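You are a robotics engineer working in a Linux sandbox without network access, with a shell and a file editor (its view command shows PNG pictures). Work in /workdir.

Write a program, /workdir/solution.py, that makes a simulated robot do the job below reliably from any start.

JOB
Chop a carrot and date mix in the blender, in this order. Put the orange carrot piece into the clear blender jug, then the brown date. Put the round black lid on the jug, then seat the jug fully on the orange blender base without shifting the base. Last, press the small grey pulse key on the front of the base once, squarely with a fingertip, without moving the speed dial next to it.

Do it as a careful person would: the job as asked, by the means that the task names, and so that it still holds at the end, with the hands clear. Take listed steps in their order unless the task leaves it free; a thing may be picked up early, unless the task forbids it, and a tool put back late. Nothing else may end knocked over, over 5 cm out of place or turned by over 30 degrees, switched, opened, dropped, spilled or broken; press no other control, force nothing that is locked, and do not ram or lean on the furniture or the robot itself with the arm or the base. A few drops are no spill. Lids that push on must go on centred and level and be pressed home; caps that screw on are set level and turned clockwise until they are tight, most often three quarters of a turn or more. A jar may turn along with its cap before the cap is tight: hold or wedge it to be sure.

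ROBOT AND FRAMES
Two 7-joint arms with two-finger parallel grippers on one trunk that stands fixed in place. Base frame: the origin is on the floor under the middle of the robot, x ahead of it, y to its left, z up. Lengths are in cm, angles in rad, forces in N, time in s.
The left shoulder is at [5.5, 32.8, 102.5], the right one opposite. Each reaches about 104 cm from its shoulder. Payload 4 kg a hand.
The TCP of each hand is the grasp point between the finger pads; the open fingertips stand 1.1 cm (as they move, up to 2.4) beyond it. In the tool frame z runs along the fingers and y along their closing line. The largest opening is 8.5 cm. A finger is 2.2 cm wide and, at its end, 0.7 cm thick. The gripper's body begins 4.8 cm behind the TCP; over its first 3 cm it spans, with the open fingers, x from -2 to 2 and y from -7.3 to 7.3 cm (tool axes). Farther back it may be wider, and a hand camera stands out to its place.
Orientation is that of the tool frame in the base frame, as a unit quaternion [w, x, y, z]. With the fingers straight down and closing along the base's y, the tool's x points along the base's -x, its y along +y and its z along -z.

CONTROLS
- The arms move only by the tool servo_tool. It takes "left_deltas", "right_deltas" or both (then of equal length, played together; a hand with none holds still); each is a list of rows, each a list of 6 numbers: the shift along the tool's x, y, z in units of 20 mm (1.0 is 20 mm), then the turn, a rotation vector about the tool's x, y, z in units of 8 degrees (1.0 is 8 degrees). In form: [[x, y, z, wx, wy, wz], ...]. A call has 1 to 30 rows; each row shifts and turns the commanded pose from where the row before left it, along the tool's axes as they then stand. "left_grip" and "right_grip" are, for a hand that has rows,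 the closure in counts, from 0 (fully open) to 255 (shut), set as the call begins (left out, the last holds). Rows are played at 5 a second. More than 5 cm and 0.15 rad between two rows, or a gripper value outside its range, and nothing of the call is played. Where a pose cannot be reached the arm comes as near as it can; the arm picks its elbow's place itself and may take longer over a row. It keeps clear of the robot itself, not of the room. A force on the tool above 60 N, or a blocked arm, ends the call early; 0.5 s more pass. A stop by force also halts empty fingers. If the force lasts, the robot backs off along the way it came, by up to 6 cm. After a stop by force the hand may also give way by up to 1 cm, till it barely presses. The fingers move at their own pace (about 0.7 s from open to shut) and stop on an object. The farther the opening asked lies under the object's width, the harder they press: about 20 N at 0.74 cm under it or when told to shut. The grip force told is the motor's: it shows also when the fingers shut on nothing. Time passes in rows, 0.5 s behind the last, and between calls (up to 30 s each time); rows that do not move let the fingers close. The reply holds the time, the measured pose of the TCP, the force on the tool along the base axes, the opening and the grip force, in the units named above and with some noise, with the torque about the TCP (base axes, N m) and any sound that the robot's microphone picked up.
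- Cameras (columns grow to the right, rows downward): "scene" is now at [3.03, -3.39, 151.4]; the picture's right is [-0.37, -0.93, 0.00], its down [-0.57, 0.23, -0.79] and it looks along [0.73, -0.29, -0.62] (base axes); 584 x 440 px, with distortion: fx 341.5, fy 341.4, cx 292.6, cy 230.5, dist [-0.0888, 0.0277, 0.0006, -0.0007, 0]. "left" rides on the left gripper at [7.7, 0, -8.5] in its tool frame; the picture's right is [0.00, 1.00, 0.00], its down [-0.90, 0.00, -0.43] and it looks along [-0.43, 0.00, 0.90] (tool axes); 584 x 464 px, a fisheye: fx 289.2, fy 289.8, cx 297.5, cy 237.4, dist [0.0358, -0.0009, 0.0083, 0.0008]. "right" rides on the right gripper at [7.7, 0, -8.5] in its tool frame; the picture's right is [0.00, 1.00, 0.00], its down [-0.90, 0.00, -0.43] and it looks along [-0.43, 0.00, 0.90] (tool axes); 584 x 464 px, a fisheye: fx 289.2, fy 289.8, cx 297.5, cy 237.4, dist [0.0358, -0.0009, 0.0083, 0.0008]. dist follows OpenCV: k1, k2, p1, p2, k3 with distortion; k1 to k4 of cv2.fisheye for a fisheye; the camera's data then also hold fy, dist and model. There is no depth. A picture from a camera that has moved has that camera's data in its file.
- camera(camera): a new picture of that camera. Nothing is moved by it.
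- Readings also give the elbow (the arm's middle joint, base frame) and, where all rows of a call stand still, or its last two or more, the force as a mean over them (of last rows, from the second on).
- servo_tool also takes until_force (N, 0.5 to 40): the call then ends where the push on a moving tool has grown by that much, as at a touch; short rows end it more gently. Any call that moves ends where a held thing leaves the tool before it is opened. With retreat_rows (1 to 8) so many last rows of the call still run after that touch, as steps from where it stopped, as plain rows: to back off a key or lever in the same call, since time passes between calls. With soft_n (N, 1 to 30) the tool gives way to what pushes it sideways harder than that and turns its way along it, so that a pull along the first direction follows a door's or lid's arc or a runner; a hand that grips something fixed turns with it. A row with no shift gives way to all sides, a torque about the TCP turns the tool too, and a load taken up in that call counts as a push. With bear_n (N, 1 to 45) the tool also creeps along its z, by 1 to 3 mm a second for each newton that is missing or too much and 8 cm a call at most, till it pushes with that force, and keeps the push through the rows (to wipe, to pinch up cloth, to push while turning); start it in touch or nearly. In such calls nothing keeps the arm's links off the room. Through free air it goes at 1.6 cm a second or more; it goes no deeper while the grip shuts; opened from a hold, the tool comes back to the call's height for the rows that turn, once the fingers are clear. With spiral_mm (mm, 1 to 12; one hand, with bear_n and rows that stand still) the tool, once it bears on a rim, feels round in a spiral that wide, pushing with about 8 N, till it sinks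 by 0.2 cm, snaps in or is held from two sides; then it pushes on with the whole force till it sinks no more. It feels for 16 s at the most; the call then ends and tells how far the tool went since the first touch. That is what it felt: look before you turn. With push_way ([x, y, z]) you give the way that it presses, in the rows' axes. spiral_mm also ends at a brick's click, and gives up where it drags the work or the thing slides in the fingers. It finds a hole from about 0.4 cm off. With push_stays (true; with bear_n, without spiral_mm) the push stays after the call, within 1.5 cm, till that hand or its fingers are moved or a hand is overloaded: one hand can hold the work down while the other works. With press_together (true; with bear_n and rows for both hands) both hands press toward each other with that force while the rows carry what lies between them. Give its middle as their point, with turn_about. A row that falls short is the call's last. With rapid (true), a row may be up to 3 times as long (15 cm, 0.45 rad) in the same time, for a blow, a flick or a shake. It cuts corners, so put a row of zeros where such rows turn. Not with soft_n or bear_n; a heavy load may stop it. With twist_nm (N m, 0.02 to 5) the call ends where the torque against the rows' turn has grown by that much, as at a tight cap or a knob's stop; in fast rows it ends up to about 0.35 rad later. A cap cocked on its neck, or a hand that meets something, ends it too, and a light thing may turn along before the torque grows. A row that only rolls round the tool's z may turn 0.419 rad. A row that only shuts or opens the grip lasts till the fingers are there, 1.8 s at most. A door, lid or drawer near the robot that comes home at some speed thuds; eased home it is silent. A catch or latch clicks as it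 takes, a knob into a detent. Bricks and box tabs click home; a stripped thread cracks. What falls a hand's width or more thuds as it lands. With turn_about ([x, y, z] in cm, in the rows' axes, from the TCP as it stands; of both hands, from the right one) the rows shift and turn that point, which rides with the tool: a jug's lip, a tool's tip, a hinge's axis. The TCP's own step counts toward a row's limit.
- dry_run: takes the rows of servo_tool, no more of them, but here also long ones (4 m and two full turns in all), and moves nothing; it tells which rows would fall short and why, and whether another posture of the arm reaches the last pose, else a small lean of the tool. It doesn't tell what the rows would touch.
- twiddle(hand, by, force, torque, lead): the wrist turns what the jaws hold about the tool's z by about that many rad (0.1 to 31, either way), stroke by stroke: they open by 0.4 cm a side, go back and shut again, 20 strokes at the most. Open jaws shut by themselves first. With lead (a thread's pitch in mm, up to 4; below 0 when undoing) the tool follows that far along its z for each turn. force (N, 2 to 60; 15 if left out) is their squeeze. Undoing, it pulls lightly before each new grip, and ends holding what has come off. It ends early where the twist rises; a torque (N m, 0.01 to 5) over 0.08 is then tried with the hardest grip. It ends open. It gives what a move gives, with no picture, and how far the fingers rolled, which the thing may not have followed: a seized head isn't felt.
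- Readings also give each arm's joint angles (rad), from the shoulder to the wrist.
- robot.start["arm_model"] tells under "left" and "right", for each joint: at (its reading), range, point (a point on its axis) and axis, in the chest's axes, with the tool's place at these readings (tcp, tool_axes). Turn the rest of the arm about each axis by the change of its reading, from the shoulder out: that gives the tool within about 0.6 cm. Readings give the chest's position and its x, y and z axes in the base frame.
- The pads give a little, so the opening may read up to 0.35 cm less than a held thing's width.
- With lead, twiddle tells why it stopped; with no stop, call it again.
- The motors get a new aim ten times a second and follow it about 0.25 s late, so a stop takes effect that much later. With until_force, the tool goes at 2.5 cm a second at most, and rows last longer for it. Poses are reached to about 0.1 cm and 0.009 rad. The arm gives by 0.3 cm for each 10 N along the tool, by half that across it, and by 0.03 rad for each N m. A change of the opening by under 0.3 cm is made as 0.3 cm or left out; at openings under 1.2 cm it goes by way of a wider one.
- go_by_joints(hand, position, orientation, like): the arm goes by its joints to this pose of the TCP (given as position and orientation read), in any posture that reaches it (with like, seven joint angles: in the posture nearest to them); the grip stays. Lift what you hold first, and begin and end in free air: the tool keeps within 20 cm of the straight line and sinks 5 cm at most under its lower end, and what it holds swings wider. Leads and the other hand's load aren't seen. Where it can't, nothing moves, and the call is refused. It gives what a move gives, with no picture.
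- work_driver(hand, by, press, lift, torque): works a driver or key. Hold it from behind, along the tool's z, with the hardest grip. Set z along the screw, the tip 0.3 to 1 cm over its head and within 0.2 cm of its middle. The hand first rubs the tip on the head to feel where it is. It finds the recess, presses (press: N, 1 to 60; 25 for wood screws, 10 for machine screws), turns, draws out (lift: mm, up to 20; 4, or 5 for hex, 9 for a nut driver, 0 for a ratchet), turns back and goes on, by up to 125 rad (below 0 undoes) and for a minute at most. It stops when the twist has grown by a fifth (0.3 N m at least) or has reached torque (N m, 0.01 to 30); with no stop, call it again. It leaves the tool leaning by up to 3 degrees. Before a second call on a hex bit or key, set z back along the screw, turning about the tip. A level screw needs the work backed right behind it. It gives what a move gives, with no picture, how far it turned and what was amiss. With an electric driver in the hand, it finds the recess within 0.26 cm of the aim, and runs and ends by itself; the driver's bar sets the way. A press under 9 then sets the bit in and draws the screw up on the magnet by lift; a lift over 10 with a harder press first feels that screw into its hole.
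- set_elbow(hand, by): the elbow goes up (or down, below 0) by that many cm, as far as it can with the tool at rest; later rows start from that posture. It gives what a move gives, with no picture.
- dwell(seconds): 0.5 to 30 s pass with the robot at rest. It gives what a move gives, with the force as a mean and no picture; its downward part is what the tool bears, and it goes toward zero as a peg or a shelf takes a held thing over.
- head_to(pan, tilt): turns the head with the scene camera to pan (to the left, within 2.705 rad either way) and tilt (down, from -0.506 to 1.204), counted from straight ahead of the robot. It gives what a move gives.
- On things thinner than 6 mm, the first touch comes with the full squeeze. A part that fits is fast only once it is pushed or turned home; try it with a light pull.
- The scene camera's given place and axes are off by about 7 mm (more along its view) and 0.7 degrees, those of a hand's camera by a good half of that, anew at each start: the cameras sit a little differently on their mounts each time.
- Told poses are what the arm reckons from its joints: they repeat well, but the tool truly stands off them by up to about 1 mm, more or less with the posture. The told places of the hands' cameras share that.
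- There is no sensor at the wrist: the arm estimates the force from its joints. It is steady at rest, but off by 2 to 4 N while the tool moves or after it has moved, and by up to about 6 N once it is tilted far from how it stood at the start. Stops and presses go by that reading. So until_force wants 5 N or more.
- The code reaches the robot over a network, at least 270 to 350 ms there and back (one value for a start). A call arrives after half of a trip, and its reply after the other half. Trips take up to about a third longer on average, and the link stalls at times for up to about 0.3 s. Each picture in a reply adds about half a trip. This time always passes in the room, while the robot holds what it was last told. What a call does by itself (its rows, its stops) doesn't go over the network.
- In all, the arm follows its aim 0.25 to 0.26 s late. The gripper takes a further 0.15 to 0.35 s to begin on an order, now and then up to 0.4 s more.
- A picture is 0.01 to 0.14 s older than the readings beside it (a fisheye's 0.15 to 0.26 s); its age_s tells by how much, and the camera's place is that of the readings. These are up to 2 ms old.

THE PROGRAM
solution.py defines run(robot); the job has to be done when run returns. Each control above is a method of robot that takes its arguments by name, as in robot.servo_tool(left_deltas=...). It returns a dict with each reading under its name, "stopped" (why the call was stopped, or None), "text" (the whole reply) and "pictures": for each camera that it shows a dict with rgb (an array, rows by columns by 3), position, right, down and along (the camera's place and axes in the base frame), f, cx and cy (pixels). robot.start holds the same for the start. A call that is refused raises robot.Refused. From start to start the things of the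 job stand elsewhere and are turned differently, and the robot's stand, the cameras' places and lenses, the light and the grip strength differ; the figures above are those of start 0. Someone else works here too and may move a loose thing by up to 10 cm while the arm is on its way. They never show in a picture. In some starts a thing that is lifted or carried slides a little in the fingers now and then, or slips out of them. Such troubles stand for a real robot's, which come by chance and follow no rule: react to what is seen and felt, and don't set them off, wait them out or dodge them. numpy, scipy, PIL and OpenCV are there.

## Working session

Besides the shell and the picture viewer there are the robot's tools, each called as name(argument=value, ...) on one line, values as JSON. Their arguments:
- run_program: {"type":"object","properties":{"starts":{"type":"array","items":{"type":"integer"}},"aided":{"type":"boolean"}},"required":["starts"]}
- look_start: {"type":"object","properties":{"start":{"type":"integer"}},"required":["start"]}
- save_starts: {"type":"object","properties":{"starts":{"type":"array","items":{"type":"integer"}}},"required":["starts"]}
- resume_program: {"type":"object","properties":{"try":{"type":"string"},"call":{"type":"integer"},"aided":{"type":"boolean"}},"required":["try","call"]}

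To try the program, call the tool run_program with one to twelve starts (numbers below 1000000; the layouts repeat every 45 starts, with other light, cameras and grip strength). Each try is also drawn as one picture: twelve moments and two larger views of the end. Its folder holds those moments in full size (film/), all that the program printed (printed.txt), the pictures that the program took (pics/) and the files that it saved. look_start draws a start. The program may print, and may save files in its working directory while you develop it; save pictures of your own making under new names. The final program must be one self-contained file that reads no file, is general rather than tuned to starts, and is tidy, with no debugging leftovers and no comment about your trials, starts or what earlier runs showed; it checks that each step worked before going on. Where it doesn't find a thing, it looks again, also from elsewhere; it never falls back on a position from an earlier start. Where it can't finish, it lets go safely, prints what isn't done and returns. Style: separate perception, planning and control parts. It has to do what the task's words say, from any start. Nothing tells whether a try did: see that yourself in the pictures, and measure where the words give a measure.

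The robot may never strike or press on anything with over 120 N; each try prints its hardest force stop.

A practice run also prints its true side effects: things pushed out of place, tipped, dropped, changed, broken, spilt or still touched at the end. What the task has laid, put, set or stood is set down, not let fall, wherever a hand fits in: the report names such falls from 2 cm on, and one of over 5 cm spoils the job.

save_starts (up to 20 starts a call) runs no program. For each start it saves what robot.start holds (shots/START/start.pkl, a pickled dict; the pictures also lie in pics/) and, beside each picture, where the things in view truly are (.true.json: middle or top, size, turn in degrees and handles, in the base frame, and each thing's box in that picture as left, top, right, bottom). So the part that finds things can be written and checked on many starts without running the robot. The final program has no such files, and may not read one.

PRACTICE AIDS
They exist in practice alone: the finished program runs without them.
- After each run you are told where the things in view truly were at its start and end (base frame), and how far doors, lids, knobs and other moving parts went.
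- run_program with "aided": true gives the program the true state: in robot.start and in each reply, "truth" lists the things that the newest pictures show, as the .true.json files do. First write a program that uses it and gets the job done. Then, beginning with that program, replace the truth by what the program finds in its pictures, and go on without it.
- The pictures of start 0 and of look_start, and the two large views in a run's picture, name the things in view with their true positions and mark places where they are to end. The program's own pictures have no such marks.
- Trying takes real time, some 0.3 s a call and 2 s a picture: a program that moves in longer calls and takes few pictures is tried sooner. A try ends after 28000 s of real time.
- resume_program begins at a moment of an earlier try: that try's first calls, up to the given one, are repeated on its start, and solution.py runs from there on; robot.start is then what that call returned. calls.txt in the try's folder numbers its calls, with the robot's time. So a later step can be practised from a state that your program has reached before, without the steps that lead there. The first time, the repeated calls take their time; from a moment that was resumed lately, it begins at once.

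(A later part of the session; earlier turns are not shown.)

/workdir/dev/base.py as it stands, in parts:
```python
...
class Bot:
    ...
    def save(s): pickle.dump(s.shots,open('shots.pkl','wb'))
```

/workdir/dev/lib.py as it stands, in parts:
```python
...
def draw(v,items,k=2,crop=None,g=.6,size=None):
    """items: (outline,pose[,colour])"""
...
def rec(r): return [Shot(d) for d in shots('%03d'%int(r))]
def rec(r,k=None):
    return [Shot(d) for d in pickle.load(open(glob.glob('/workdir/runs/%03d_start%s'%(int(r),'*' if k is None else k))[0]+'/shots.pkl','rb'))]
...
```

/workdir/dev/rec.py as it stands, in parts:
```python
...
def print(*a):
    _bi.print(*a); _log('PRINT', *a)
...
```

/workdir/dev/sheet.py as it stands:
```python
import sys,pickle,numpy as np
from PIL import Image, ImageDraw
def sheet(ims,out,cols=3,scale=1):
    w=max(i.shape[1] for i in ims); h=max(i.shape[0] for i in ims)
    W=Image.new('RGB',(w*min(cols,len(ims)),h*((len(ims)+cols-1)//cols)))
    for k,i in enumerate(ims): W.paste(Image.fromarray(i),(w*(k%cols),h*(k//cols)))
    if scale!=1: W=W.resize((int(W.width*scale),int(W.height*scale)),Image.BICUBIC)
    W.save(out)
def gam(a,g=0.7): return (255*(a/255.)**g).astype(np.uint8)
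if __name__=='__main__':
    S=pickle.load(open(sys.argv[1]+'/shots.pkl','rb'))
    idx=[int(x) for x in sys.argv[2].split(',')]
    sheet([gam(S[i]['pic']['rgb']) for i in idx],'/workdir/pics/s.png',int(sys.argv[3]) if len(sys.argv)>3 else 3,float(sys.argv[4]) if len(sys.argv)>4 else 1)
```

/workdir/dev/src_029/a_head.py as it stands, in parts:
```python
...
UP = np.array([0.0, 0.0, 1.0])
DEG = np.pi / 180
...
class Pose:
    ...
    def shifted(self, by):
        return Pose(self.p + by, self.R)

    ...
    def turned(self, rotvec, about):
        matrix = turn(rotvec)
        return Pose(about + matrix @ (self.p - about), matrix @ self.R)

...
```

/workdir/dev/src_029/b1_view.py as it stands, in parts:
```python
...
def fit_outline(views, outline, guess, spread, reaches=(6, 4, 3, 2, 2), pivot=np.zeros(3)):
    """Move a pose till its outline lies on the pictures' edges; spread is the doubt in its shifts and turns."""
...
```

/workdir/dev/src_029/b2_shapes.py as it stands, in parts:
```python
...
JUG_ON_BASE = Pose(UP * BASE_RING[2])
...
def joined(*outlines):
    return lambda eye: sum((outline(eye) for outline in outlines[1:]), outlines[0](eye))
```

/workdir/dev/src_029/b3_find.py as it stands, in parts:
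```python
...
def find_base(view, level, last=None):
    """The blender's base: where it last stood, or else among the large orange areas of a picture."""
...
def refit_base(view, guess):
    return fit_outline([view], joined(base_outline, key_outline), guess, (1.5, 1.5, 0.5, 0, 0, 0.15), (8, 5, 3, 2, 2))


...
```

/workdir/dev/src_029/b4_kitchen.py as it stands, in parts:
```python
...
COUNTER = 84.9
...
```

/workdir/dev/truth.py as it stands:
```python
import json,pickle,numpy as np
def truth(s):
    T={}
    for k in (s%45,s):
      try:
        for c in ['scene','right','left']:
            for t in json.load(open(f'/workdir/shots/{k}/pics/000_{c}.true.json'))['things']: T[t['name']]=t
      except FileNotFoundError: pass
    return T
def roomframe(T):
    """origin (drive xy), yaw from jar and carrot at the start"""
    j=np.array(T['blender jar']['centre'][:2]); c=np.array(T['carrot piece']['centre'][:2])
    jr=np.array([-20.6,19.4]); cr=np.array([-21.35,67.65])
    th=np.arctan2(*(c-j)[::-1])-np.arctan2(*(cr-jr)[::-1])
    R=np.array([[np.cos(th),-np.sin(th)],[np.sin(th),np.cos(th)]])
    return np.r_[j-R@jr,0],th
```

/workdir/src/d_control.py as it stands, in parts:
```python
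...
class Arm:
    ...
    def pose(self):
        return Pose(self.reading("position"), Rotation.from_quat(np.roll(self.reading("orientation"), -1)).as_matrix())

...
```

```bash
cd /workdir && cat src/c2_errands.py; cat dev/x3.py dev/rec.py dev/lib.py dev/build.sh dev/lg.sh
```

```text
# ======================================================================================
# Planning: the ways in which each thing can be taken and put down
# ======================================================================================

@dataclass(eq=False)
class Errand:
    """The options for a step, the fingers' opening in it, and the margins of the things that it comes close to."""
    options: list
    opening: float = None
    margins: dict = field(default_factory=dict)
    keep_clear: list = field(default_factory=list)
    lifts: tuple = None
    leeway: float = 0.0


@dataclass(eq=False)
class Load:
    """A held thing: its pose in the tool frame, where it was taken from, and the opening that it keeps up."""
    name: str
    grip: Pose
    home: Pose
    width: float = 0.0

    def balls(self):
        """Balls that cover the thing, the last one in its middle."""
        if self.name in PIECES:
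            length, radius, _ = PIECES[self.name]
            balls = [(side * (length - radius), 0, radius, radius) for side in (-1, 1, 0)]
        else:
            balls = [(*place[:2], 2.2, 2.0) for place in np.vstack([6.4 * ROUND[::3], 3.4 * ROUND[::6], UP])]
        if self.name == "jug":
            balls = [(x, y, z + LID_ON_JUG.p[2], r) for x, y, z, r in balls[:16:2]] + [(0, 0, 6, 5.7), (0, 0, 15, 6.6)]
        balls = np.array(balls, float)
        return np.column_stack([self.grip.at(balls[:, :3]), balls[:, 3]])


def both_ways(*angles):
    """Angles given in degrees, each with both signs."""
    return np.unique(np.outer(angles, [1, -1])) * DEG


def all_round(step):
    return np.arange(0, 360, step) * DEG


def reach_down(axes, middle, floor, openings):
    """The tool pose with these axes that has a point between its pads and no finger corner below a floor."""
    corners = [(x, side * (opening / 2 + 0.7), fingertip(opening))
               for x in (-1.1, 1.1) for side in (-1, 1) for opening in openings]
    pose = Pose(middle + 0.9 * axes[2, 0] * axes[:, 0], axes)
    return pose.back((pose.at(corners)[:, 2].min() - floor) / axes[2, 2])


def first_lookout(chain, tool, gaze, swing):
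    """Raise a hand from its start pose, so that its camera faces where the head looks."""
    wrist = tool.at(chain.wrist)
    wrist = 41 * heading(bearing(wrist) + np.clip(wrap(gaze - bearing(wrist)) / 2, -0.2, 0.2)) + wrist[2] * UP
    poses = [tool_pose(wrist, gaze + swing, pitch * DEG, roll).back(chain.wrist[2])
             for pitch in (40, 50) for roll in (0, np.pi)]
    return Errand([Option([pose], 0.1 * tool.angle_to(pose) - 0.05 * (pose.p - tool.p)[2]) for pose in poses])


def lookouts(spot, pitches, distance, gaze=None):
    """Poses from which a hand's camera looks down on a spot by one of these pitches, best toward the heading gaze."""
    sight = Pose(np.array([7.7, 0, -8.5]), turn([0, -14 * DEG, 0])).back(-distance)
    return Errand([Option([tool_pose(spot, yaw, pitch * DEG, roll) @ sight.inverse()],
                          0.005 * abs(pitch - pitches[0]) + (0 if gaze is None else wrap(yaw - gaze) ** 2 / 2))
                   for yaw in all_round(30) for pitch in pitches for roll in (0, np.pi)], FULL_OPENING)


def rests(chain, tool, keep_clear):
    """Poses in front of its own shoulder in which an arm can wait."""
    poses = [tool_pose(chain.shoulder + radius * heading(yaw) + rise * UP, yaw, pitch * DEG, roll).back(chain.wrist[2])
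             for yaw in both_ways(0, 25, 50, 75, 100) for radius, rise in ((22, 48), (32, 42), (28, 56))
             for pitch in (90, 60) for roll in all_round(90)]
    return Errand([Option([pose], 0.005 * norm(pose.p - tool.p) + 0.1 * pose.angle_to(tool)) for pose in poses],
                  keep_clear=keep_clear)


def piece_grasps(name, piece):
    """Hover, take and lift, best from straight above and across the piece's length."""
    length, radius, height = PIECES[name]
    opening, options = 2 * np.hypot(length, radius) + 0.7, []
    for askew, flip, lean, sideways in product(both_ways(0, 20, 40, 65), (0, np.pi), both_ways(0, 12, 24, 36),
                                               both_ways(0, 8)):
        axes = tool_pose(piece.p, piece.yaw + askew + flip, np.pi / 2 - lean).R @ turn([sideways, 0, 0])
        grasp = reach_down(axes, piece.p + height * UP, COUNTER + 0.15 * height, (opening, 2 * radius))
        cost = (askew / 0.7) ** 2 + (lean / 0.55) ** 2 / radius + (sideways / 0.2 / radius) ** 2
        options.append(Option([grasp.back(8), grasp, grasp.shifted(6 * UP)], cost))
    return Errand(options, opening, {name: 0})


def piece_releases(jug):
    """Hover over the jug, then reach into its mouth as deep as the hand fits."""
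    options = []
    for yaw, lean, depth in product(all_round(30), both_ways(0, 15, 30, 45, 57), (3.5, 2, 0)):
        low = tool_pose(jug.at(UP * (JUG_WALL[1][1] - depth)) - lean * heading(yaw), yaw, np.pi / 2 - lean)
        options.append(Option([low.shifted(UP * (depth + 7.5)), low], 0.15 * (3.5 - depth) + 0.7 * lean ** 2))
    return Errand(options, None, {"jug": 1.2, "handle": 1.2})


def set_downs(load):
    """Bring a load over the place where it was taken, or over a free place near it."""
    shifts = [np.zeros(3)] + [radius * heading(yaw) for radius in (3, 7, 12) for yaw in all_round(45)]
    return Errand([Option([load.home.shifted(shift + 3 * UP) @ load.grip.inverse()], 0.05 * norm(shift)) for shift in shifts])


def lid_entry(seated):
    """The lid's way into the jug's mouth: its near edge first, which centres it, and then level."""
    ahead = seated.R[:, 0]
    tilted = seated.turned(-10 * DEG * seated.R[:, 1], seated.at([-6.9, 0, LID_DISC[1]]))
    return [tilted.shifted(0.9 * ahead + 2.5 * UP), tilted.shifted(0.9 * ahead + 0.6 * UP),
            tilted.shifted(-0.1 * ahead + 0.3 * UP), seated.shifted(0.3 * UP)]


def lid_way(jug, yaw, side):
    """The lid's poses from a halt beside the jug, where it does not hide the jug from the hand, to its seat."""
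    seated = Pose.upright(jug.at(LID_ON_JUG.p), yaw)
    over = seated.shifted(6 * UP)
    return [over.shifted(seated.R @ [-11, 27 * side, 0]), over] + lid_entry(seated)


def lid_grasps(lid, jug):
    """Hover, take the knob and lift, in such a way that the lid can then be put on."""
    options = []
    for yaw, pitch, swing, side in product(all_round(20), (85, 72, 60, 50), both_ways(0, 30), (1, -1)):
        grasp = reach_down(lid.R @ tool_pose(lid.p, yaw - lid.yaw, pitch * DEG).R, lid.at(4.4 * UP), lid.p[2] + 3.2,
                           [2 * KNOB_RADIUS])
        in_lid = Pose.upright(lid.p, yaw).inverse() @ grasp
        way = [pose @ in_lid for pose in lid_way(jug, yaw + swing, side)]
        cost = 0.01 * (85 - pitch) + 0.2 * abs(swing) + 0.01 * norm((way[0].p - lid.p)[:2])
        options.append(Option([grasp.back(8), grasp, grasp.shifted(5 * UP)] + way, cost))
    return Errand(options, FULL_OPENING, {"lid": 0, "jug": 1.0})


def lid_placings(jug, load):
    ways = [[pose @ load.grip.inverse() for pose in lid_way(jug, yaw, side)] for yaw in all_round(15) for side in (1, -1)]
    options = [Option(way, 0.01 * norm((way[0].p - load.home.p)[:2])) for way in ways]
    return Errand(options, None, {"jug": 0, "handle": 0}, leeway=0.3)


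def jug_ways(jug, base):
    """The jug's poses up, across in front of the base and down onto it, and the cost of each such way."""
    seat = base.at(JUG_ON_BASE.p)
    over = seat + 4.5 * UP
    raised = np.r_[jug.p[:2], over[2]]
    for swing, bulge in product(both_ways(0, 15, 27, 38, 52, 75), (0.2, 0.05)):
        middle = (raised + over) / 2 - bulge * norm(over - raised) * base.R[:, 0]
        yield ([Pose.upright(place, jug.yaw + share * swing)
                for place, share in ((raised, 0), (middle, 0.5), (over, 1), (seat, 1))], 0.3 * abs(swing) + 0.2 - bulge)


def hook_poses(side):
    """In the jug's frame: the hand before the handle, its shut fingers in it, deep enough to spread, and bearing it."""
    inside, deep, loaded = (tool_pose((radius, 0, height), side * 93 * DEG, -2 * DEG, side * roll * DEG).back(-depth)
                            for radius, height, roll, depth in ((8.15, 15.95, 96, -0.3), (8.25, 15.95, 96, 1.0),
                                                                (8.1, 16.1, 99, 1.0)))
    return [inside.back(5.5), inside, deep, loaded]


def hooks(jug, base):
    """Halt, then pass both fingers through the handle, one over the other, such that the jug can then be seated."""
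    options, halts = [], ((8, 0, 0), (6, 15, 0), (5, 28, 0), (7, 5, 20))
    for side, (back, pitch, swing), (way, cost) in product((1, -1), halts, jug_ways(jug, base)):
        before, *_, loaded = poses = hook_poses(side)
        halt = before.turned(-side * DEG * np.array([pitch, 0, swing]), before.p).back(back)
        poses = [jug @ pose for pose in [halt.shifted([0.2 * swing, 0, 2 + 0.1 * pitch])] + poses]
        options.append(Option(poses + [pose @ loaded for pose in way] + [way[-1] @ before], cost + 0.01 * pitch))
    return Errand(options, 0.0, {"jug": 0, "handle": 0}, lifts=(JUG_WEIGHT, loaded.local(JUG_MIDDLE)))


def jug_turnings(jug, by):
    """Pinch the handle and lead it round the standing jug."""
    options = []
    for angle, pitch in product(both_ways(0, 20, 40), (10, 25, 40, 55)):
        pinch = jug @ tool_pose((JUG_HANDLE[3][0], 0, 17), np.pi + angle, pitch * DEG).back(1.0)
        arc = [pinch.turned(UP * by * share, jug.p) for share in (0, 0.25, 0.5, 0.75, 1)]
        if abs(angle) + pitch * DEG < 70 * DEG:
            options.append(Option([pinch.back(8)] + arc + [arc[-1].back(8)], angle ** 2 + (pitch / 60) ** 2))
    return Errand(options, 4.0, {"jug": 0.5, "handle": 0})


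def key_presses(base):
    """Halt before the key, then touch it with the shut fingers, as squarely as there is room for."""
    options = []
    for yaw, pitch, roll in product(both_ways(0, 4, 8, 13, 20), np.array([0, 5, 10, 16]) * DEG, both_ways(0, 90)):
        touch = base @ tool_pose(KEY_FACE, yaw, pitch, roll).back(fingertip(0))
        options.append(Option([touch.shifted(-7 * base.R[:, 0]), touch], (np.hypot(yaw, pitch) / 0.22) ** 2))
    return Errand(options, 0.0, {"base": 0})


# fault injection
_done = set(); _rng = np.random.default_rng()
def _once(k):
    if k in _done: return False
    _done.add(k); print('INJECT', k); return True
_sv = Arm.servo
def _servo(self, poses, still=1, **more):
    l = self.load
    if l and l.name in PIECES and len(poses) > 5 and poses[-1].p[2] > COUNTER + 15 and _once('drop ' + l.name):
        _sv(self, poses[:3 if l.name == 'carrot' else 6])
        _sv(self, [], 5, **{self.side + '_grip': 100}); _sv(self, [], 7, **{self.side + '_grip': 255})
    return _sv(self, poses, still, **more)
Arm.servo = _servo
_pp = Cook.pinch_piece
def _pinch(self, name, later=()):
    if name == 'date' and 1.2 < self.kitchen.frame.yaw / DEG < 10 and _once('relay'): raise OutOfReach('x')
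    return _pp(self, name, later)
Cook.pinch_piece = _pinch
_cy = Arm.carry
_off = {}
def _carry(self, poses, step, until_force=None):
    if self.load.name == 'lid' and len(poses) > 2 and _once('lid off'):
        d = 1.4 * heading(_rng.uniform(0, 7)); print(d); poses = [p.shifted(d) for p in poses]
    return _cy(self, poses, step, until_force)
Arm.carry = _carry
_lj = Cook.lower_jug
def _lower(self, arm, seat):
    if _once('seat off'):
        d = 1.0 * heading(_rng.uniform(0, 7)); print(d); seat = seat.shifted(d)
    return _lj(self, arm, seat)
Cook.lower_jug = _lower


# ---------------- dev recorder
import pickle as _pk, time as _tm, builtins as _bi, io as _io
np.set_printoptions(precision=2, suppress=True, linewidth=200)
_run = run
class _R: pass
_S = _R(); _S.T = {}; _S.fresh = {}; _S.shots = []; _S.t = 0; _S.step = ''; _S.cook = None; _S.log = open('log.txt', 'w')
def _log(*a):
    _bi.print('%5.0f' % _S.t, *a, file=_S.log, flush=True)
def print(*a):
    _bi.print(*a); _log('PRINT', *a)
def _loc(p):
    F = _S.cook and _S.cook.kitchen.frame
    return np.round(F.local(p) if F else np.array(p), 1)
def _true(name, T):
    n = {'base': 'blender drive', 'jug': 'blender jar', 'lid': 'blender lid', 'carrot': 'carrot piece', 'date': 'date'}[name]
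    if n not in T: return None
    t = T[n]; c = np.array(t['centre'] if 'centre' in t else t['top'], float); y = t['yaw'] * DEG
    if name == 'jug':
        y += np.pi / 2
        if 'blender beater' in T: return np.array(T['blender beater']['centre']), UP * 3.1, y, t['tilt']
        return c, np.array([2.3, 0, 12.55]), y, t['tilt']
    if name == 'base': return c, UP * 16.6, y + np.pi / 2, 0
    return c, UP * {'lid': 2.6, 'carrot': 1.4, 'date': .9}[name], y + {'lid': 0, 'carrot': 79, 'date': -4}[name] * DEG, t['tilt']
def _err(name, m, T):
    if m is None: return 'none'
    s = 's%.2f n%d%s' % (m.support, m.seen, '' if m.whole else ' nohandle'); t = _true(name, T)
    if t is None: return s + ' at %s yaw %d tilt %.1f' % (_loc(m.pose.p), m.pose.yaw / DEG, m.pose.tilt / DEG)
    dy = wrap(m.pose.yaw - t[2]) / DEG
    if name in PIECES: dy = (dy + 90) % 180 - 90
    return s + ' err %s' % (m.pose.at(t[1]) - t[0]) + (' %.0fdeg' % dy if name != 'lid' else '') + (' tilt %.1f/%d' % (m.pose.tilt / DEG, t[3]) if m.pose.tilt > 1e-4 else '')
class _Proxy:
    def __init__(s, r): s.r = r; s.start = r.start; s.Refused = r.Refused; s.note(r.start)
    def note(s, rep):
        _S.t = rep.get('time', _S.t)
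        if rep.get('truth') is not None and rep.get('pictures'):
            _S.fresh = {t['name']: t for t in rep['truth']}; _S.T.update(_S.fresh)
    def __getattr__(s, name):
        def f(**a):
            try: rep = getattr(s.r, name)(**a)
            except s.Refused as e: _log('REFUSED', name, str(e)[:200], np.array(a.get('like', []))); raise
            s.note(rep)
            h = a.get('hand') or ('left' if 'left_deltas' in a else 'right' if 'right_deltas' in a else None)
            if h:
                extra = [l[:130] for l in rep['text'].split('\n') if not l.startswith(('left_', 'right_', 'chest', 'head', 'time', 'left joints', 'right joints', 'stops so far'))]
                what = 'JOINTS err %.2f q %s' % (np.abs(np.array(rep[h + '_joint angles']) - a['like']).max(), np.array(a['like'])) if 'like' in a else 'servo %d %s' % (len(a.get(h + '_deltas', [])), ' '.join('%s=%s' % (k[-5:], v) for k, v in a.items() if 'deltas' not in k))
                _log('  ', h[0].upper(), what, _loc(rep[h + '_position']), 'F', np.array(rep[h + '_ft_force']), *(['T', np.array(rep[h + '_ft_torque'])] if _S.cook.machine.holder('jug') else []), 'w', rep[h + '_gripper_width'], *(['!!'] + extra if extra else []))
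            return rep
        return f
_v = Eyes.view
def _view(self, camera, picture, arms, *a):
    v = _v(self, camera, picture, arms, *a); v.number = len(_S.shots); v.T = _S.fresh; v.name = camera; K = _S.cook.kitchen
    P = lambda p: None if p is None else (p.p, p.R)
    pic = dict(picture); pic['rgb'] = cv2.imencode('.png', picture['rgb'])[1]
    _S.shots.append(dict(cam=camera, pic=pic, camera=P(v.camera), white=np.median(self.whites[camera], 0), blockers=np.array(v.blockers), T=_S.fresh, allT=dict(_S.T), step=_S.step, t=_S.t,
        things={k: P(p) for k, p in K.things.items()}, frame=P(K.frame), lidded=K.lidded, loose=list(K.loose), tools={a.side: P(a.pose) for a in arms}, w={a.side: a.opening for a in arms}, q={a.side: a.q for a in arms},
        loads={a.side: a.load and (a.load.name, P(a.load.grip)) for a in arms}))
    _log('PIC', v.number, camera, 'eye', _loc(v.eye))
    return v
Eyes.view = _view
_f = Kitchen.find
def _find(self, name, view, *a, **k):
    m = _f(self, name, view, *a, **k)
    t = _true(name, view.T)
    if m is not None or (t is not None and view.sees(t[0])): _log('      see', view.number, view.name[0], name, _err(name, m, view.T))
    return m
Kitchen.find = _find
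def _wrap(fn, name):
    def g(view, *a, **k):
        m = fn(view, *a, **k); _log('      HELD', view.number, fn.__name__, _err(name, m, view.T)); return m
    return g
find_held_lid = _wrap(find_held_lid, 'lid'); find_hooked_jug = _wrap(find_hooked_jug, 'jug')
_si = sits_in
def sits_in(pose, seat, play):
    ok = _si(pose, seat, play); _log('      SITS', ok, pose.p - seat.p, 'tilt %.1f' % (pose.tilt / DEG), [(n, _S.fresh[n].get('centre', _S.fresh[n].get('top')), _S.fresh[n].get('tilt')) for n in ('blender lid', 'blender jar mouth', 'blender drive') if n in _S.fresh]); return ok
_fj = find_in_jug
def find_in_jug(name, view, jug):
    m = _fj(name, view, jug); _log('      INJUG', view.number, name, _err(name, m, view.T)); return m
_fp = ArmPlanner.first_passable
def _first(self, plans):
    p, r = _fp(self, plans)
    if p is None: _log('NOPLAN', len(plans)); return p, r
    F = _S.cook.kitchen.frame; R = (F.R.T if F else np.eye(3)) @ p.option.poses[0].R
    _log('plan', 'LR'[int(self.chain.shoulder[1] < 0)], 'cost %.2f (%.2f)' % (p.cost, p.option.cost), 'lead', p.lead and len(p.lead), 'route', r and len(r), 'yaw %d pitch %d' % (bearing(R[:, 2]) / DEG, -np.arcsin(R[2, 2].clip(-1, 1)) / DEG), p.postures[0])
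    return p, r
ArmPlanner.first_passable = _first
_a = Cook.attempt
def _att(self, step, tries):
    _S.cook = self; _S.step = getattr(step, '__name__', None) or step.args[0]; _log('=== STEP', _S.step); return _a(self, step, tries)
Cook.attempt = _att
def run(robot):
    t0 = _tm.time()
    try: _run(_Proxy(robot))
    finally:
        _pk.dump(_S.shots, open('shots.pkl', 'wb')); print('t %d real %d cpu %d pics %d' % (_S.t, _tm.time() - t0, _tm.process_time(), len(_S.shots)))
import glob,pickle,json,sys,os
for _f in sorted(glob.glob('/workdir/src/*.py')): exec(compile(open(_f).read(),_f,'exec'))
from sheet import sheet,gam
from truth import truth,roomframe
np.set_printoptions(precision=2,suppress=True,linewidth=170)
def st(k): return pickle.load(open(f'/workdir/shots/{k}/start.pkl','rb'))
STARTS=list(range(45))+[45,47,71,90,116]
def tp(state,h):
    w,x,y,z=state[h+'_orientation']; return Pose(np.array(state[h+'_position'],float),Rotation.from_quat([x,y,z,w]).as_matrix())
def u8(v,g=.6): return gam(np.clip(v.rgb,0,255),g).copy()
def draw(v,items,k=2,crop=None,g=.6,size=None):
    """items: (outline,pose[,colour])"""
    P=[]
    for it in items:
        e=it[0](it[1].local(v.eye)); p,n,s=e.pictured(v,it[1]); P.append((p[s],it[2] if len(it)>2 else (0,255,0)))
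    im=u8(v,g); o=np.zeros(2)
    if crop is not None:
        if np.isscalar(crop):
            a=np.vstack([p for p,_ in P]) if sum(len(p) for p,_ in P) else np.array([[0,0],[580,460]]); c=(a.min(0)+a.max(0))/2; r=(a.max(0)-a.min(0)).max()/2+crop; crop=(c[0]-r,c[1]-r,c[0]+r,c[1]+r)
        o=np.array(crop[:2],float); wh=np.array(crop[2:])-o
    else: wh=np.array(im.shape[1::-1])
    if size: k=size/wh.max()
    im=cv2.warpAffine(im,np.array([[k,0,-k*o[0]],[0,k,-k*o[1]]],float),tuple(np.round(wh*k).astype(int)),flags=cv2.INTER_CUBIC)
    for p,c in P:
        for u in (p-o)*k: cv2.circle(im,(int(u[0]*16),int(u[1]*16)),16,c,-1,cv2.LINE_AA,4)
    return im
ERR0={'right':Pose(np.array([-.11,-.035,-.4]),turn(np.array([-.5,.1,-.33])/100)),'left':Pose(np.array([.46,.48,.28]),turn(np.array([-.38,.15,.46])/100)),'scene':Pose(np.zeros(3))}
def shots(r): return pickle.load(open(glob.glob(f'/workdir/runs/{r}_*')[0]+'/shots.pkl','rb'))
def view0(s): return View(s['pic'],told_camera(s['pic'])@ERR0[s['cam']])
def circ(r,h,n=60):
    a=np.arange(n)*2*np.pi/n; E=Edges(heading(a)*r+UP*h,heading(a+np.pi/2),heading(a)); return lambda eye:E
def TP_(T,name):
    t=T[name]; c=np.array(t['centre'] if 'centre' in t else t['top'],float); y=t['yaw']*DEG
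    if name=='blender jar': y+=np.pi/2; return Pose.upright(c-2.3*heading(y)-UP*12.55,y)
    if name=='blender drive': return Pose.upright(c-UP*16.6,y+np.pi/2)
    return Pose.upright(c-UP*{'blender lid':2.6,'carrot piece':1.4,'date':.9}[name],y)

class Shot:
    def __init__(s,d):
        s.__dict__.update(d); P=lambda x: None if x is None else Pose(*x)
        s.things={k:P(v) for k,v in d['things'].items()}; s.tools={k:P(v) for k,v in d['tools'].items()}; s.frame=P(d['frame']); s.camera=P(d['camera'])
    @property
    def picture(s): return dict(s.pic,rgb=cv2.imdecode(s.pic['rgb'],1))
    @property
    def view(s): return View(s.picture,s.camera,s.white,s.blockers)
    @property
    def kitchen(s):
        K=Kitchen(); s.frame and K.lay_out(s.frame); K.things=dict(s.things); K.lidded=s.lidded; return K
    def true(s,n):
        T=s.allT
        if n=='jug' and 'blender beater' in s.T: return Pose.upright(np.array(T['blender beater']['centre'])-3.1*UP,(T['blender jar']['yaw']+90)*DEG)
        return TP_(T,{'base':'blender drive','jug':'blender jar','lid':'blender lid','carrot':'carrot piece','date':'date'}[n])
def rec(r): return [Shot(d) for d in shots('%03d'%int(r))]
def rec(r,k=None):
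    return [Shot(d) for d in pickle.load(open(glob.glob('/workdir/runs/%03d_start%s'%(int(r),'*' if k is None else k))[0]+'/shots.pkl','rb'))]
def true_jug(T):
    if 'blender jar' not in T or 'blender jar mouth' not in T: return None
    y=(T['blender jar']['yaw']+90)*DEG; m=np.array(T['blender jar mouth']['top']); c=np.array(T['blender jar']['centre'])
    z=UP
    for _ in range(4):
        x=unit(heading(y)-z*(heading(y)@z)); z=unit(m-T['blender beater']['centre']) if 'blender beater' in T else unit(m-(c-2.3*x))
    return Pose(m-25*z,np.column_stack([x,np.cross(z,x),z]))
cd /workdir; if [ "$1" = final ]; then cat src/*.py > solution.py; else cat src/*.py dev/rec.py $1 > solution.py; fi; python -c "import ast;ast.parse(open('/workdir/solution.py').read())"; wc -l solution.py
# lg.sh run start from-step [n]
sed -n "/=== STEP $3/,\$p" /workdir/runs/$(printf %03d $1)_start$2/log.txt | sed 's/stopped in row/row/; s/the force on the tool changed by as much as was asked.*/TOUCH/; s/  */ /g' | cut -c1-${W:-150} | head -${4:-60}
```

```bash
cd /workdir && sh dev/build.sh final; sed -n "/INJECT seat/,\$p" runs/030_start88/log.txt | sed 's/stopped in row/row/; s/the force on the tool changed by as much as was asked.*/TOUCH/; s/  */ /g' | cut -c1-170 | head -130
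```

```text
2125 solution.py
 275 PRINT INJECT seat off
 275 PRINT [-0.48 0.88 0. ]
 275 PIC 26 right eye [-16.6 -6.7 35.1]
 275 HELD 26 find_hooked_jug s0.71 n82 err [-0.26 0.03 0.03] -1deg tilt 0.1/1
 277 R servo 6 [-5. -5. 35.4] F [-0.7 1.9 -7.5] T [-0.29 -0.18 0.08] w 8.48
 282 R servo 16 force=12.0 [-5. -5.1 33.7] F [-1.4 -1.8 0.7] T [ 0.16 -0.17 0.19] w 8.48
 283 R servo 5 [-4.9 -5. 35.5] F [-1.7 0. -8. ] T [-0.36 -0.15 0.3 ] w 8.52
 285 R servo 2 [-5. -5.1 35.8] F [-1.2 0. -7.6] T [-0.16 -0.13 0.32] w 8.52
 285 PIC 27 right eye [-16.4 -5.5 33.9]
 285 HELD 27 find_hooked_jug s0.63 n88 err [-0.28 0.01 0.09] -3deg tilt 0.6/1
 287 R servo 3 [-4.5 -4.9 35.4] F [-1.1 1. -7.1] T [-0.19 -0.04 0.16] w 8.52
 291 R servo 16 force=12.0 [-4.6 -5. 33.8] F [-2.8 -0.4 0.1] T [-0.03 -0.07 0.21] w 8.48
 293 R servo 5 [-4.4 -4.9 35.5] F [-1.7 2.2 -7.7] T [-0.34 -0.11 0.13] w 8.52
 294 R servo 2 [-4.6 -5. 35.8] F [-0.5 1.4 -6.9] T [-0.17 -0.03 0.15] w 8.56
 294 PIC 28 right eye [-15.9 -5.4 33.9]
 294 HELD 28 find_hooked_jug s0.66 n85 err [-0.36 0.02 0.02] -3deg tilt 0.6/1
 296 R servo 3 [-4.1 -4.6 35.4] F [-0.4 2. -7.2] T [-0.24 0.05 -0.04] w 8.56
 300 R servo 16 force=12.0 [-4.1 -4.6 33.8] F [-3. 0.1 0.2] T [ 0.15 -0.15 0.37] w 8.48
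 302 R servo 5 [-4. -4.5 35.6] F [-0.5 1.7 -7.9] T [-0.37 -0.13 0.08] w 8.56
 302 PIC 29 right eye [-15.4 -4.8 33.8]
 302 HELD 29 find_hooked_jug s0.62 n88 err [-0.28 0.02 0.06] -3deg tilt 0.3/1
 304 R servo 2 [-3.6 -4.2 35.6] F [-1.6 2.5 -6.9] T [-0.27 -0.06 0.13] w 8.6
 308 R servo 16 force=12.0 [-3.6 -4.3 33.9] F [-2. -0.2 -0.6] T [ 0.08 -0.39 0.31] w 8.48
 310 R servo 5 [-3.5 -4.2 35.7] F [-0.5 1. -7.9] T [-0.29 -0.08 0.12] w 8.56
 311 R servo 2 [-3.7 -4.3 35.9] F [-0.4 1.5 -7.7] T [-0.29 0. 0.18] w 8.6
 311 PIC 30 right eye [-15. -4.7 34.1]
 311 HELD 30 find_hooked_jug s0.65 n82 err [-0.38 -0.05 0.07] -3deg tilt 0.5/1
 313 R servo 3 [-4.2 -3.9 35.8] F [-0.6 0.8 -6.6] T [-0.11 0. 0.33] w 8.6
 317 R servo 16 force=12.0 [-4.2 -3.8 34. ] F [-1.9 1.8 -0.7] T [-0.06 -0.27 -0.06] w 8.48
 319 R servo 5 [-4.2 -3.8 35.9] F [-1.1 1.2 -7.6] T [-0.35 -0.13 0.2 ] w 8.6
 319 PIC 31 right eye [-15.5 -4.1 34.1]
 319 HELD 31 find_hooked_jug s0.64 n84 err [-0.38 0.04 0.18] -3deg tilt 0.1/1
 321 R servo 3 [-4.3 -3.3 35.7] F [-1.6 1.5 -7.5] T [-0.43 -0.1 0.19] w 8.6
 326 R servo 16 force=12.0 [-4.4 -3.2 34. ] F [-1.4 -0.1 1.6] T [ 0.2 -0.13 0.14] w 8.48
 327 R servo 5 [-4.4 -3.2 35.8] F [ 1. 2. -8.2] T [-0.38 -0.29 -0.12] w 8.6
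 327 PIC 32 right eye [-15.7 -3.5 34.1]
 327 HELD 32 find_hooked_jug s0.58 n89 err [-0.34 -0.05 0.17] -3deg tilt 0.1/2
 329 R servo 2 [-4. -3.3 35.9] F [-0.4 0.4 -7.8] T [-0.16 -0.13 0.09] w 8.56
 333 R servo 16 force=12.0 [-3.9 -3.3 34.1] F [-0.2 2.6 -0.3] T [ 0.11 -0.17 -0.12] w 8.44
 335 R servo 5 [-3.9 -3.3 35.9] F [-1.7 0.3 -7.5] T [-0.29 -0.01 0.28] w 8.6
 335 PRINT Trouble: the jug does not go down into the base.
 341 R servo 22 [-23.9 14.7 37. ] F [-0.9 0.8 -8.5] T [-0.49 0.03 0.2 ] w 8.56
 341 plan R cost 0.11 (0.00) lead 1 route None yaw -42 pitch -1 [0.49 0.71 0.22 2.29 2.11 1.4 1.47]
 343 R servo 7 [-23.7 15.8 19.5] F [-2.6 1.1 -8. ] T [-0.24 -0.29 0.38] w 8.56
 349 R servo 25 force=13.6 [-23.7 16. 16.4] F [-2.9 0.8 -1.5] T [ 0.1 -0.15 0.27] w 8.48
 351 R servo 7 [-23.9 14.9 15.8] F [-1.9 3.2 2.1] w 8.48
 354 R servo 7 _grip=75 [-23.9 14.9 15.7] F [-1. 2. -0.7] w 6.0
 356 R servo 4 [-24.9 15.8 15.6] F [-1. 1.7 -1. ] w 6.0
 358 R servo 7 _grip=210 [-24.9 15.8 15.6] F [-0.8 1.5 -1. ] w 1.48
 360 R servo 5 [-28.9 19.6 15.5] F [-1.1 1.7 -0.2] w 1.48
 360 plan R cost 0.69 (0.05) lead None route 3 yaw -32 pitch 50 [-0.19 0.6 0. 0.92 0.25 0.99 2.74]
 365 R JOINTS err 0.02 q [ 0.38 0.56 -0.51 1.87 0.94 1.73 1.34] [-42.3 27.3 16.8] F [-0.7 0. 0.6] w 1.48
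 368 R JOINTS err 0.05 q [-0.2 -0.21 -0.19 1.27 0.35 1.24 2.02] [-37.4 16.9 55.6] F [-0.6 0.4 -2.3] w 1.48
 371 R JOINTS err 0.03 q [-0.19 0.6 0. 0.92 0.25 0.99 2.74] [-7.3 4.6 29.9] F [-1.1 0.3 -0.5] w 1.48
 371 plan R cost 0.05 (0.05) lead 1 route None yaw -32 pitch 50 [-0.2 0.6 -0.03 0.91 0.27 0.99 2.72]
 372 R servo 2 [-7.4 4.7 29.9] F [-0.6 -0.8 -1.9] w 1.48
 376 R servo 7 _grip=0 [-7.4 4.7 29.9] F [-0.9 -0.1 -1.3] w 8.52
 376 PIC 33 right eye [-16.9 11. 31.3]
 376 see 33 r base s0.68 n150 err [-0.03 0.11 0.01] 1deg
 380 R servo 7 _grip=255 [-7.2 4.8 29.9] F [-0.9 0. -1.4] w 0.0
 380 plan R cost 0.51 (0.05) lead 3 route None yaw -63 pitch 2 [0.77 0.69 0.06 2.14 1.36 1.54 1.79]
 384 R servo 9 [-17.8 11.9 37.9] F [-0.4 0.5 -0.1] w 0.0
 387 R servo 9 [-34.5 23.4 38. ] F [-0.9 2.3 -0.3] w 0.0
 389 R servo 8 [-34.6 23.4 18.3] F [-0.8 0.5 -0.4] w 0.0
 389 PIC 34 right eye [-45.4 27.2 17.8]
 389 see 34 r base s0.87 n110 at [ 0.3 0. -0.1] yaw 2 tilt 0.0
 389 see 34 r jug s0.63 n145 err [ 0.03 0.08 -0.11] 2deg
 393 R servo 10 [-28. 18.4 15.6] F [-1.9 3.1 -1.8] w 0.0
 393 PIC 35 right eye [-39.3 16.5 14.3]
 393 see 35 r base s0.90 n110 at [ 0.3 -0. -0. ] yaw 2 tilt 0.0
 393 see 35 r jug s0.49 n154 err [ 0.02 0.14 -0.08] 1deg
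 397 R servo 13 force=8.0 [-23.6 15.4 15.9] F [-1.4 1.5 -2.3] w 0.0
 400 R servo 7 _grip=45 [-23.6 15.4 15.9] F [-1.1 1.6 -0.9] w 7.04
 402 R servo 4 force=8.0 [-22.6 14.6 15.9] F [ 0.8 2.1 -1. ] w 7.04
 405 R servo 7 _grip=0 [-22.6 14.6 16. ] F [-1.4 2. 2.1] w 8.36
 405 PIC 36 right eye [-34. 12.9 14.8]
 405 HELD 36 find_hooked_jug s0.70 n79 err [-0.17 0.17 -0.07] 1deg
 409 R servo 16 [-22.5 14.6 17.8] F [ 0.1 0.8 -8.3] T [-0.25 -0.15 0.12] w 8.48
 411 R servo 3 [-22.5 14.7 18.1] F [-0.7 1.9 -8. ] T [-0.25 -0.16 0.1 ] w 8.48
 411 PIC 37 right eye [-33.7 13. 16.2]
 411 HELD 37 find_hooked_jug s0.75 n81 err [-0.16 0.08 0.02] -0deg tilt 0.4/2
 411 PIC 38 right eye [-33.7 13. 16.2]
 411 see 38 r base s0.97 n97 at [0.1 0. 0. ] yaw 2 tilt 0.0
 416 R servo 14 [-22.9 14.2 37.4] F [-0.9 2. -7.2] T [-0.23 -0.01 -0.02] w 8.48
 421 R servo 22 [-1.7 -4.6 37.4] F [-0.7 0.9 -7.9] T [-0.36 -0.23 0.06] w 8.48
 421 PIC 39 right eye [-13. -6.4 35.6]
 421 HELD 39 find_hooked_jug s0.59 n81 err [-0.04 -0.01 -0.14] -1deg tilt 0.2/1
 424 R servo 9 [-3.9 -6.3 35.4] F [-1. 1.2 -8.2] T [-0.21 -0.24 0.07] w 8.48
 429 R servo 16 force=12.0 [-4. -6.3 33.5] F [-1. 0.6 -7. ] T [-0.31 -0.1 0.21] w 8.48
 431 R servo 9 force=12.0 [-4.1 -6.3 32.8] F [-1. 0.4 -6.4] T [-0.2 -0.25 0.14] w 8.48
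 433 R servo 6 force=12.0 [-4. -6.3 32.5] F [-0.7 0.5 -2.6] T [ 0.13 -0.23 -0.02] w 8.48
 436 R servo 7 [-4.5 -6.9 32.4] F [-0.7 2.4 -1.4] w 8.48
 438 R servo 7 _grip=75 [-4.5 -6.9 32.2] F [-1.3 1.6 -0.5] w 5.96
 440 R servo 4 [-5.3 -6.1 32.1] F [-0.7 1. -1.6] w 5.96
 443 R servo 7 _grip=210 [-5.3 -6.1 32.1] F [-0.6 0.5 -1. ] w 1.44
 445 R servo 5 [-9.9 -3. 32. ] F [-0.1 1.1 -1.1] w 1.44
 445 plan R cost 0.67 (0.01) lead None route 2 yaw -32 pitch 34 [ 0.26 0.15 0.34 1.42 0.51 0.74 -0.7 ]
 449 R JOINTS err 0.04 q [0.13 0.35 0.38 1.86 1.8 0.97 0.64] [-28.6 -9.7 36.8] F [ 0. 1.1 -0.2] w 1.44
 454 R JOINTS err 0.05 q [ 0.26 0.15 0.34 1.42 0.51 0.74 -0.7 ] [-18.1 11.4 42.2] F [-0.9 0.2 -1.1] w 1.44
 454 plan R cost 0.01 (0.01) lead 1 route None yaw -32 pitch 34 [ 0.22 0.15 0.29 1.42 0.53 0.74 -0.71]
 455 R servo 2 [-18.1 11.5 42.2] F [ 0.8 0.7 -2. ] w 1.44
 458 R servo 7 _grip=0 [-18.2 11.4 42.2] F [ 0.7 0.4 -1.8] w 8.48
 458 PIC 40 right eye [-20.2 12.5 53.5]
 458 plan R cost 0.09 (0.08) lead 1 route None yaw -32 pitch 31 [ 0.27 0.11 0.31 1.53 0.68 0.65 -0.87]
 461 R servo 2 [-18.7 11.9 41.1] F [ 0.2 1.5 -2.2] w 8.48
 461 PIC 41 right eye [-21.3 13.2 52.3]
 461 plan R cost 0.13 (0.05) lead 1 route None yaw -62 pitch 30 [ 0.47 0.67 0.38 0.74 0.75 1.4 -1.24]
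 465 R servo 6 [-10.4 19.8 40.6] F [-0.8 0.6 -0.9] w 8.48
 465 PIC 42 right eye [-12.1 22.5 51.7]
 465 PRINT Trouble: the jug is not seated.
 465 plan R cost 0.07 (0.01) lead 1 route None yaw -32 pitch 34 [ 0.25 0.15 0.32 1.42 0.52 0.74 -0.7 ]
 468 R servo 6 [-18.2 11.4 42.3] F [-0.3 1.4 -2.1] w 8.48
 468 PIC 43 right eye [-20.4 12.5 53.6]
 468 plan R cost 0.09 (0.08) lead 1 route None yaw -32 pitch 31 [ 0.3 0.11 0.34 1.53 0.67 0.65 -0.86]
 471 R servo 2 [-18.8 11.8 41.1] F [ 0.6 0.1 -2.7] w 8.48
 471 PIC 44 right eye [-21.3 13.3 52.3]
 471 SITS True [-0.16 0.2 -0.36] tilt 0.7 [('blender lid', [84.3, -56.7, 127.8], 0), ('blender jar mouth', [84.2, -56.8, 126.5], None)]
 471 === STEP pulse
 476 R servo 7 _grip=255 [-18.7 11.9 41.1] F [ 0.6 0. -2.8] w 0.0
 476 plan R cost 1.53 (1.22) lead 3 route None yaw -12 pitch 4 [-0.42 0.87 0.36 2.15 -2.66 1.48 1.26]
 480 R servo 11 [-19.6 3.5 49.1] F [-0.3 2.1 -2.3] w 0.0
 483 R servo 11 [-20.3 -3.4 37.6] F [-0.3 1.9 -2.7] w 0.0
 483 plan R cost 1.29 (1.22) lead 1 route None yaw -12 pitch 4 [-0.58 0.85 0.14 2.15 -2.64 1.4 1.4 ]
 487 R servo 10 [-20.3 -3.4 11.8] F [-0.8 1.2 -3.6] w 0.0
 487 PIC 45 right eye [-30.1 -9.4 12.3]
 487 see 45 r base s0.86 n74 at [0. 0.3 0. ] yaw 3 tilt 0.0
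 487 see 45 r jug s0.55 n185 err [0.43 0.29 0.09] -1deg tilt 0.6/0
 491 R servo 11 [-15.7 -3.5 11.8] F [ 0.9 0.6 -2.6] w 0.0
 491 PIC 46 right eye [-25.5 -9.5 12.3]
 491 see 46 r base s0.84 n58 at [-0.1 -0.1 0. ] yaw 3 tilt 0.0
```

```bash
cd /workdir/dev && cat > t29.py <<'EOF'
from lib import *
import re
ims=[]
for d in sorted(glob.glob('/workdir/runs/02[569]_*')+glob.glob('/workdir/runs/030_*')):
    r,k=re.findall(r'(\d+)_start(\d+)',d)[0]
    try: S=rec(r,k)
    except Exception as e: continue
    for i,s in enumerate(S):
        if s.step=='seat_jug' and 'jug' in s.things and s.things['jug'].p[2]>COUNTER+5 and s.cam!='scene':
            v=s.view; jug=s.things['jug']; base=s.things['base']
            outline = joined(partial(below_lid, joined(wall_outline, handle_outline)), top_outline)
            ms=[fit_outline([v], outline, jug.turned(UP * swing, jug.p).shifted(UP * lift),(1, 1, 0.7, 0.05, 0.05, 0.1), (10, 6, 4, 3, 2, 2)) for swing in (0, -0.12, 0.12) for lift in (0, 1.5)]
            m=max(ms,key=lambda m:m.support); b=refit_base(v,base); fb=find_base(v,base.p[2],base)
            print(r,k,i,'jug s%.2f n%d'%(m.support,m.seen),'base s%.2f n%d'%(b.support,b.seen),bool(fb),'off',m.pose.p-(b.pose@JUG_ON_BASE).p,'vs known',m.pose.p-(base@JUG_ON_BASE).p,'tilt %.1f'%(m.pose.tilt/DEG))
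            if (r,k)==('030','88'): ims.append(draw(v,[(outline,m.pose),(joined(base_outline,key_outline),b.pose,(255,0,0))],k=1))
from PIL import Image
Image.fromarray(np.vstack([np.hstack(ims[:2]),np.hstack(ims[2:4])])).save('v.png')
EOF
./py t29.py
```

```text
025 0 35 jug s0.74 n120 base s0.70 n170 True off [-0.15  0.4  -0.02] vs known [-0.06  0.57 -0.07] tilt 0.5
025 15 31 jug s0.71 n120 base s0.64 n171 True off [-0.37 -0.24 -0.11] vs known [-0.41 -0.11 -0.23] tilt 0.5
025 33 24 jug s0.69 n120 base s0.69 n167 True off [ 0.69 -0.91 -0.35] vs known [ 0.86 -0.87 -0.3 ] tilt 1.9
025 42 28 jug s0.76 n120 base s0.63 n170 True off [-0.33  0.33 -0.09] vs known [-0.44  0.27 -0.08] tilt 1.2
025 44 24 jug s0.73 n120 base s0.69 n170 True off [ 0.83 -0.82 -0.15] vs known [ 0.83 -0.93 -0.33] tilt 1.0
025 44 25 jug s0.42 n112 base s0.56 n159 True off [ 1.76 -1.44  0.16] vs known [ 1.78 -1.51 -0.35] tilt 1.3
025 6 29 jug s0.76 n120 base s0.58 n171 True off [ 0.01 -0.22 -0.32] vs known [-0.27 -0.18 -0.23] tilt 0.7
026 1 33 jug s0.80 n120 base s0.55 n159 True off [ 0.   -0.05 -0.31] vs known [-0.33 -0.07 -0.11] tilt 1.0
026 10 27 jug s0.86 n120 base s0.65 n159 True off [-0.04 -0.04 -0.12] vs known [-0.12 -0.05 -0.17] tilt 0.3
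026 19 34 jug s0.79 n120 base s0.56 n159 True off [-0.07  0.34 -0.27] vs known [-0.35  0.22 -0.19] tilt 0.6
026 26 28 jug s0.79 n120 base s0.48 n172 False off [ 0.09 -0.08 -0.26] vs known [ 0.03 -0.01 -0.07] tilt 0.6
026 26 29 jug s0.66 n120 base s0.69 n158 True off [0.01 0.17 0.04] vs known [-0.09 -0.03 -0.07] tilt 0.7
026 27 26 jug s0.80 n120 base s0.51 n172 True off [-0.06 -0.18 -0.36] vs known [-0.23 -0.32 -0.11] tilt 0.3
026 3 33 jug s0.83 n120 base s0.66 n159 True off [-0.42  0.17 -0.09] vs known [-0.58  0.3  -0.1 ] tilt 0.4
026 31 27 jug s0.81 n119 base s0.55 n159 True off [-0.11 -0.24 -0.39] vs known [-0.4  -0.31 -0.29] tilt 0.2
026 35 26 jug s0.84 n120 base s0.55 n159 True off [-0.42  0.14 -0.09] vs known [-0.55 -0.25 -0.21] tilt 0.9
026 43 29 jug s0.86 n120 base s0.59 n159 True off [-0.05 -0.17 -0.13] vs known [-0.25 -0.26 -0.25] tilt 0.3
026 5 32 jug s0.78 n120 base s0.64 n159 True off [-0.11 -0.06  0.14] vs known [0.23 0.13 0.09] tilt 0.1
026 7 32 jug s0.73 n120 base s0.65 n171 True off [-0.02 -0.15 -0.1 ] vs known [-0.25 -0.09 -0.14] tilt 0.4
026 9 28 jug s0.83 n120 base s0.60 n159 True off [-0.28 -0.26  0.15] vs known [-0.33 -0.21 -0.12] tilt 0.4
029 146 39 jug s0.83 n120 base s0.69 n159 True off [-0.41 -0.02 -0.03] vs known [-0.39  0.13  0.02] tilt 0.2
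029 192 28 jug s0.76 n120 base s0.60 n158 True off [-0.21  0.55 -0.19] vs known [-0.29  0.5  -0.08] tilt 0.7
029 239 24 jug s0.77 n119 base s0.48 n157 False off [-0.01  0.13 -0.14] vs known [-0.06  0.22 -0.1 ] tilt 0.5
029 239 25 jug s0.77 n120 base s0.56 n170 True off [ 0.12 -0.06 -0.29] vs known [-0.04  0.13 -0.1 ] tilt 0.4
029 287 33 jug s0.82 n120 base s0.70 n159 True off [ 0.03 -0.26 -0.21] vs known [-0.03 -0.07 -0.24] tilt 0.6
029 336 30 jug s0.78 n120 base s0.60 n156 True off [-0.23  0.1  -0.03] vs known [-0.43  0.23 -0.08] tilt 0.7
029 384 27 jug s0.81 n120 base s0.54 n159 True off [-0.04 -0.15 -0.14] vs known [-0.16 -0.31 -0.08] tilt 0.7
029 435 31 jug s0.77 n120 base s0.68 n158 True off [-0.08 -0.23  0.1 ] vs known [-0.06 -0.31 -0.07] tilt 0.4
029 482 32 jug s0.76 n120 base s0.57 n171 True off [ 0.16 -0.21 -0.4 ] vs known [-0.14 -0.04 -0.33] tilt 0.8
029 531 25 jug s0.84 n120 base s0.52 n172 True off [-0.27 -0.05 -0.23] vs known [-0.39 -0.06 -0.22] tilt 0.6
029 579 25 jug s0.74 n120 base s0.50 n159 False off [ 0.16 -0.46  0.07] vs known [ 0.11 -0.42  0.15] tilt 0.5
029 579 26 jug s0.72 n120 base s0.54 n159 True off [ 0.09 -0.4  -0.03] vs known [ 0.02 -0.36  0.08] tilt 0.6
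029 626 28 jug s0.80 n120 base s0.55 n159 True off [-0.01  0.05 -0.39] vs known [-0.28  0.09 -0.27] tilt 0.3
029 98 31 jug s0.84 n119 base s0.53 n159 True off [-0.08 -0.04 -0.12] vs known [-0.15 -0.13 -0.15] tilt 0.2
030 106 49 jug s0.82 n120 base s0.63 n159 True off [-0.05  0.25 -0.2 ] vs known [-0.27  0.29 -0.1 ] tilt 0.7
030 88 40 jug s0.77 n119 base s0.48 n159 False off [-0.16  0.24 -0.36] vs known [-0.53  0.27 -0.22] tilt 0.7
030 88 41 jug s0.76 n119 base s0.48 n159 False off [-0.22  0.24 -0.37] vs known [-0.61  0.28 -0.22] tilt 0.8
030 88 42 jug s0.75 n109 base s0.45 n97 False off [-0.04  0.05 -0.56] vs known [-0.43  0.24 -0.35] tilt 0.4
030 88 43 jug s0.82 n119 base s0.48 n159 False off [-0.14  0.22 -0.34] vs known [-0.52  0.25 -0.22] tilt 0.7
030 88 44 jug s0.75 n119 base s0.51 n159 True off [-0.16  0.2  -0.36] vs known [-0.57  0.25 -0.24] tilt 0.7
```

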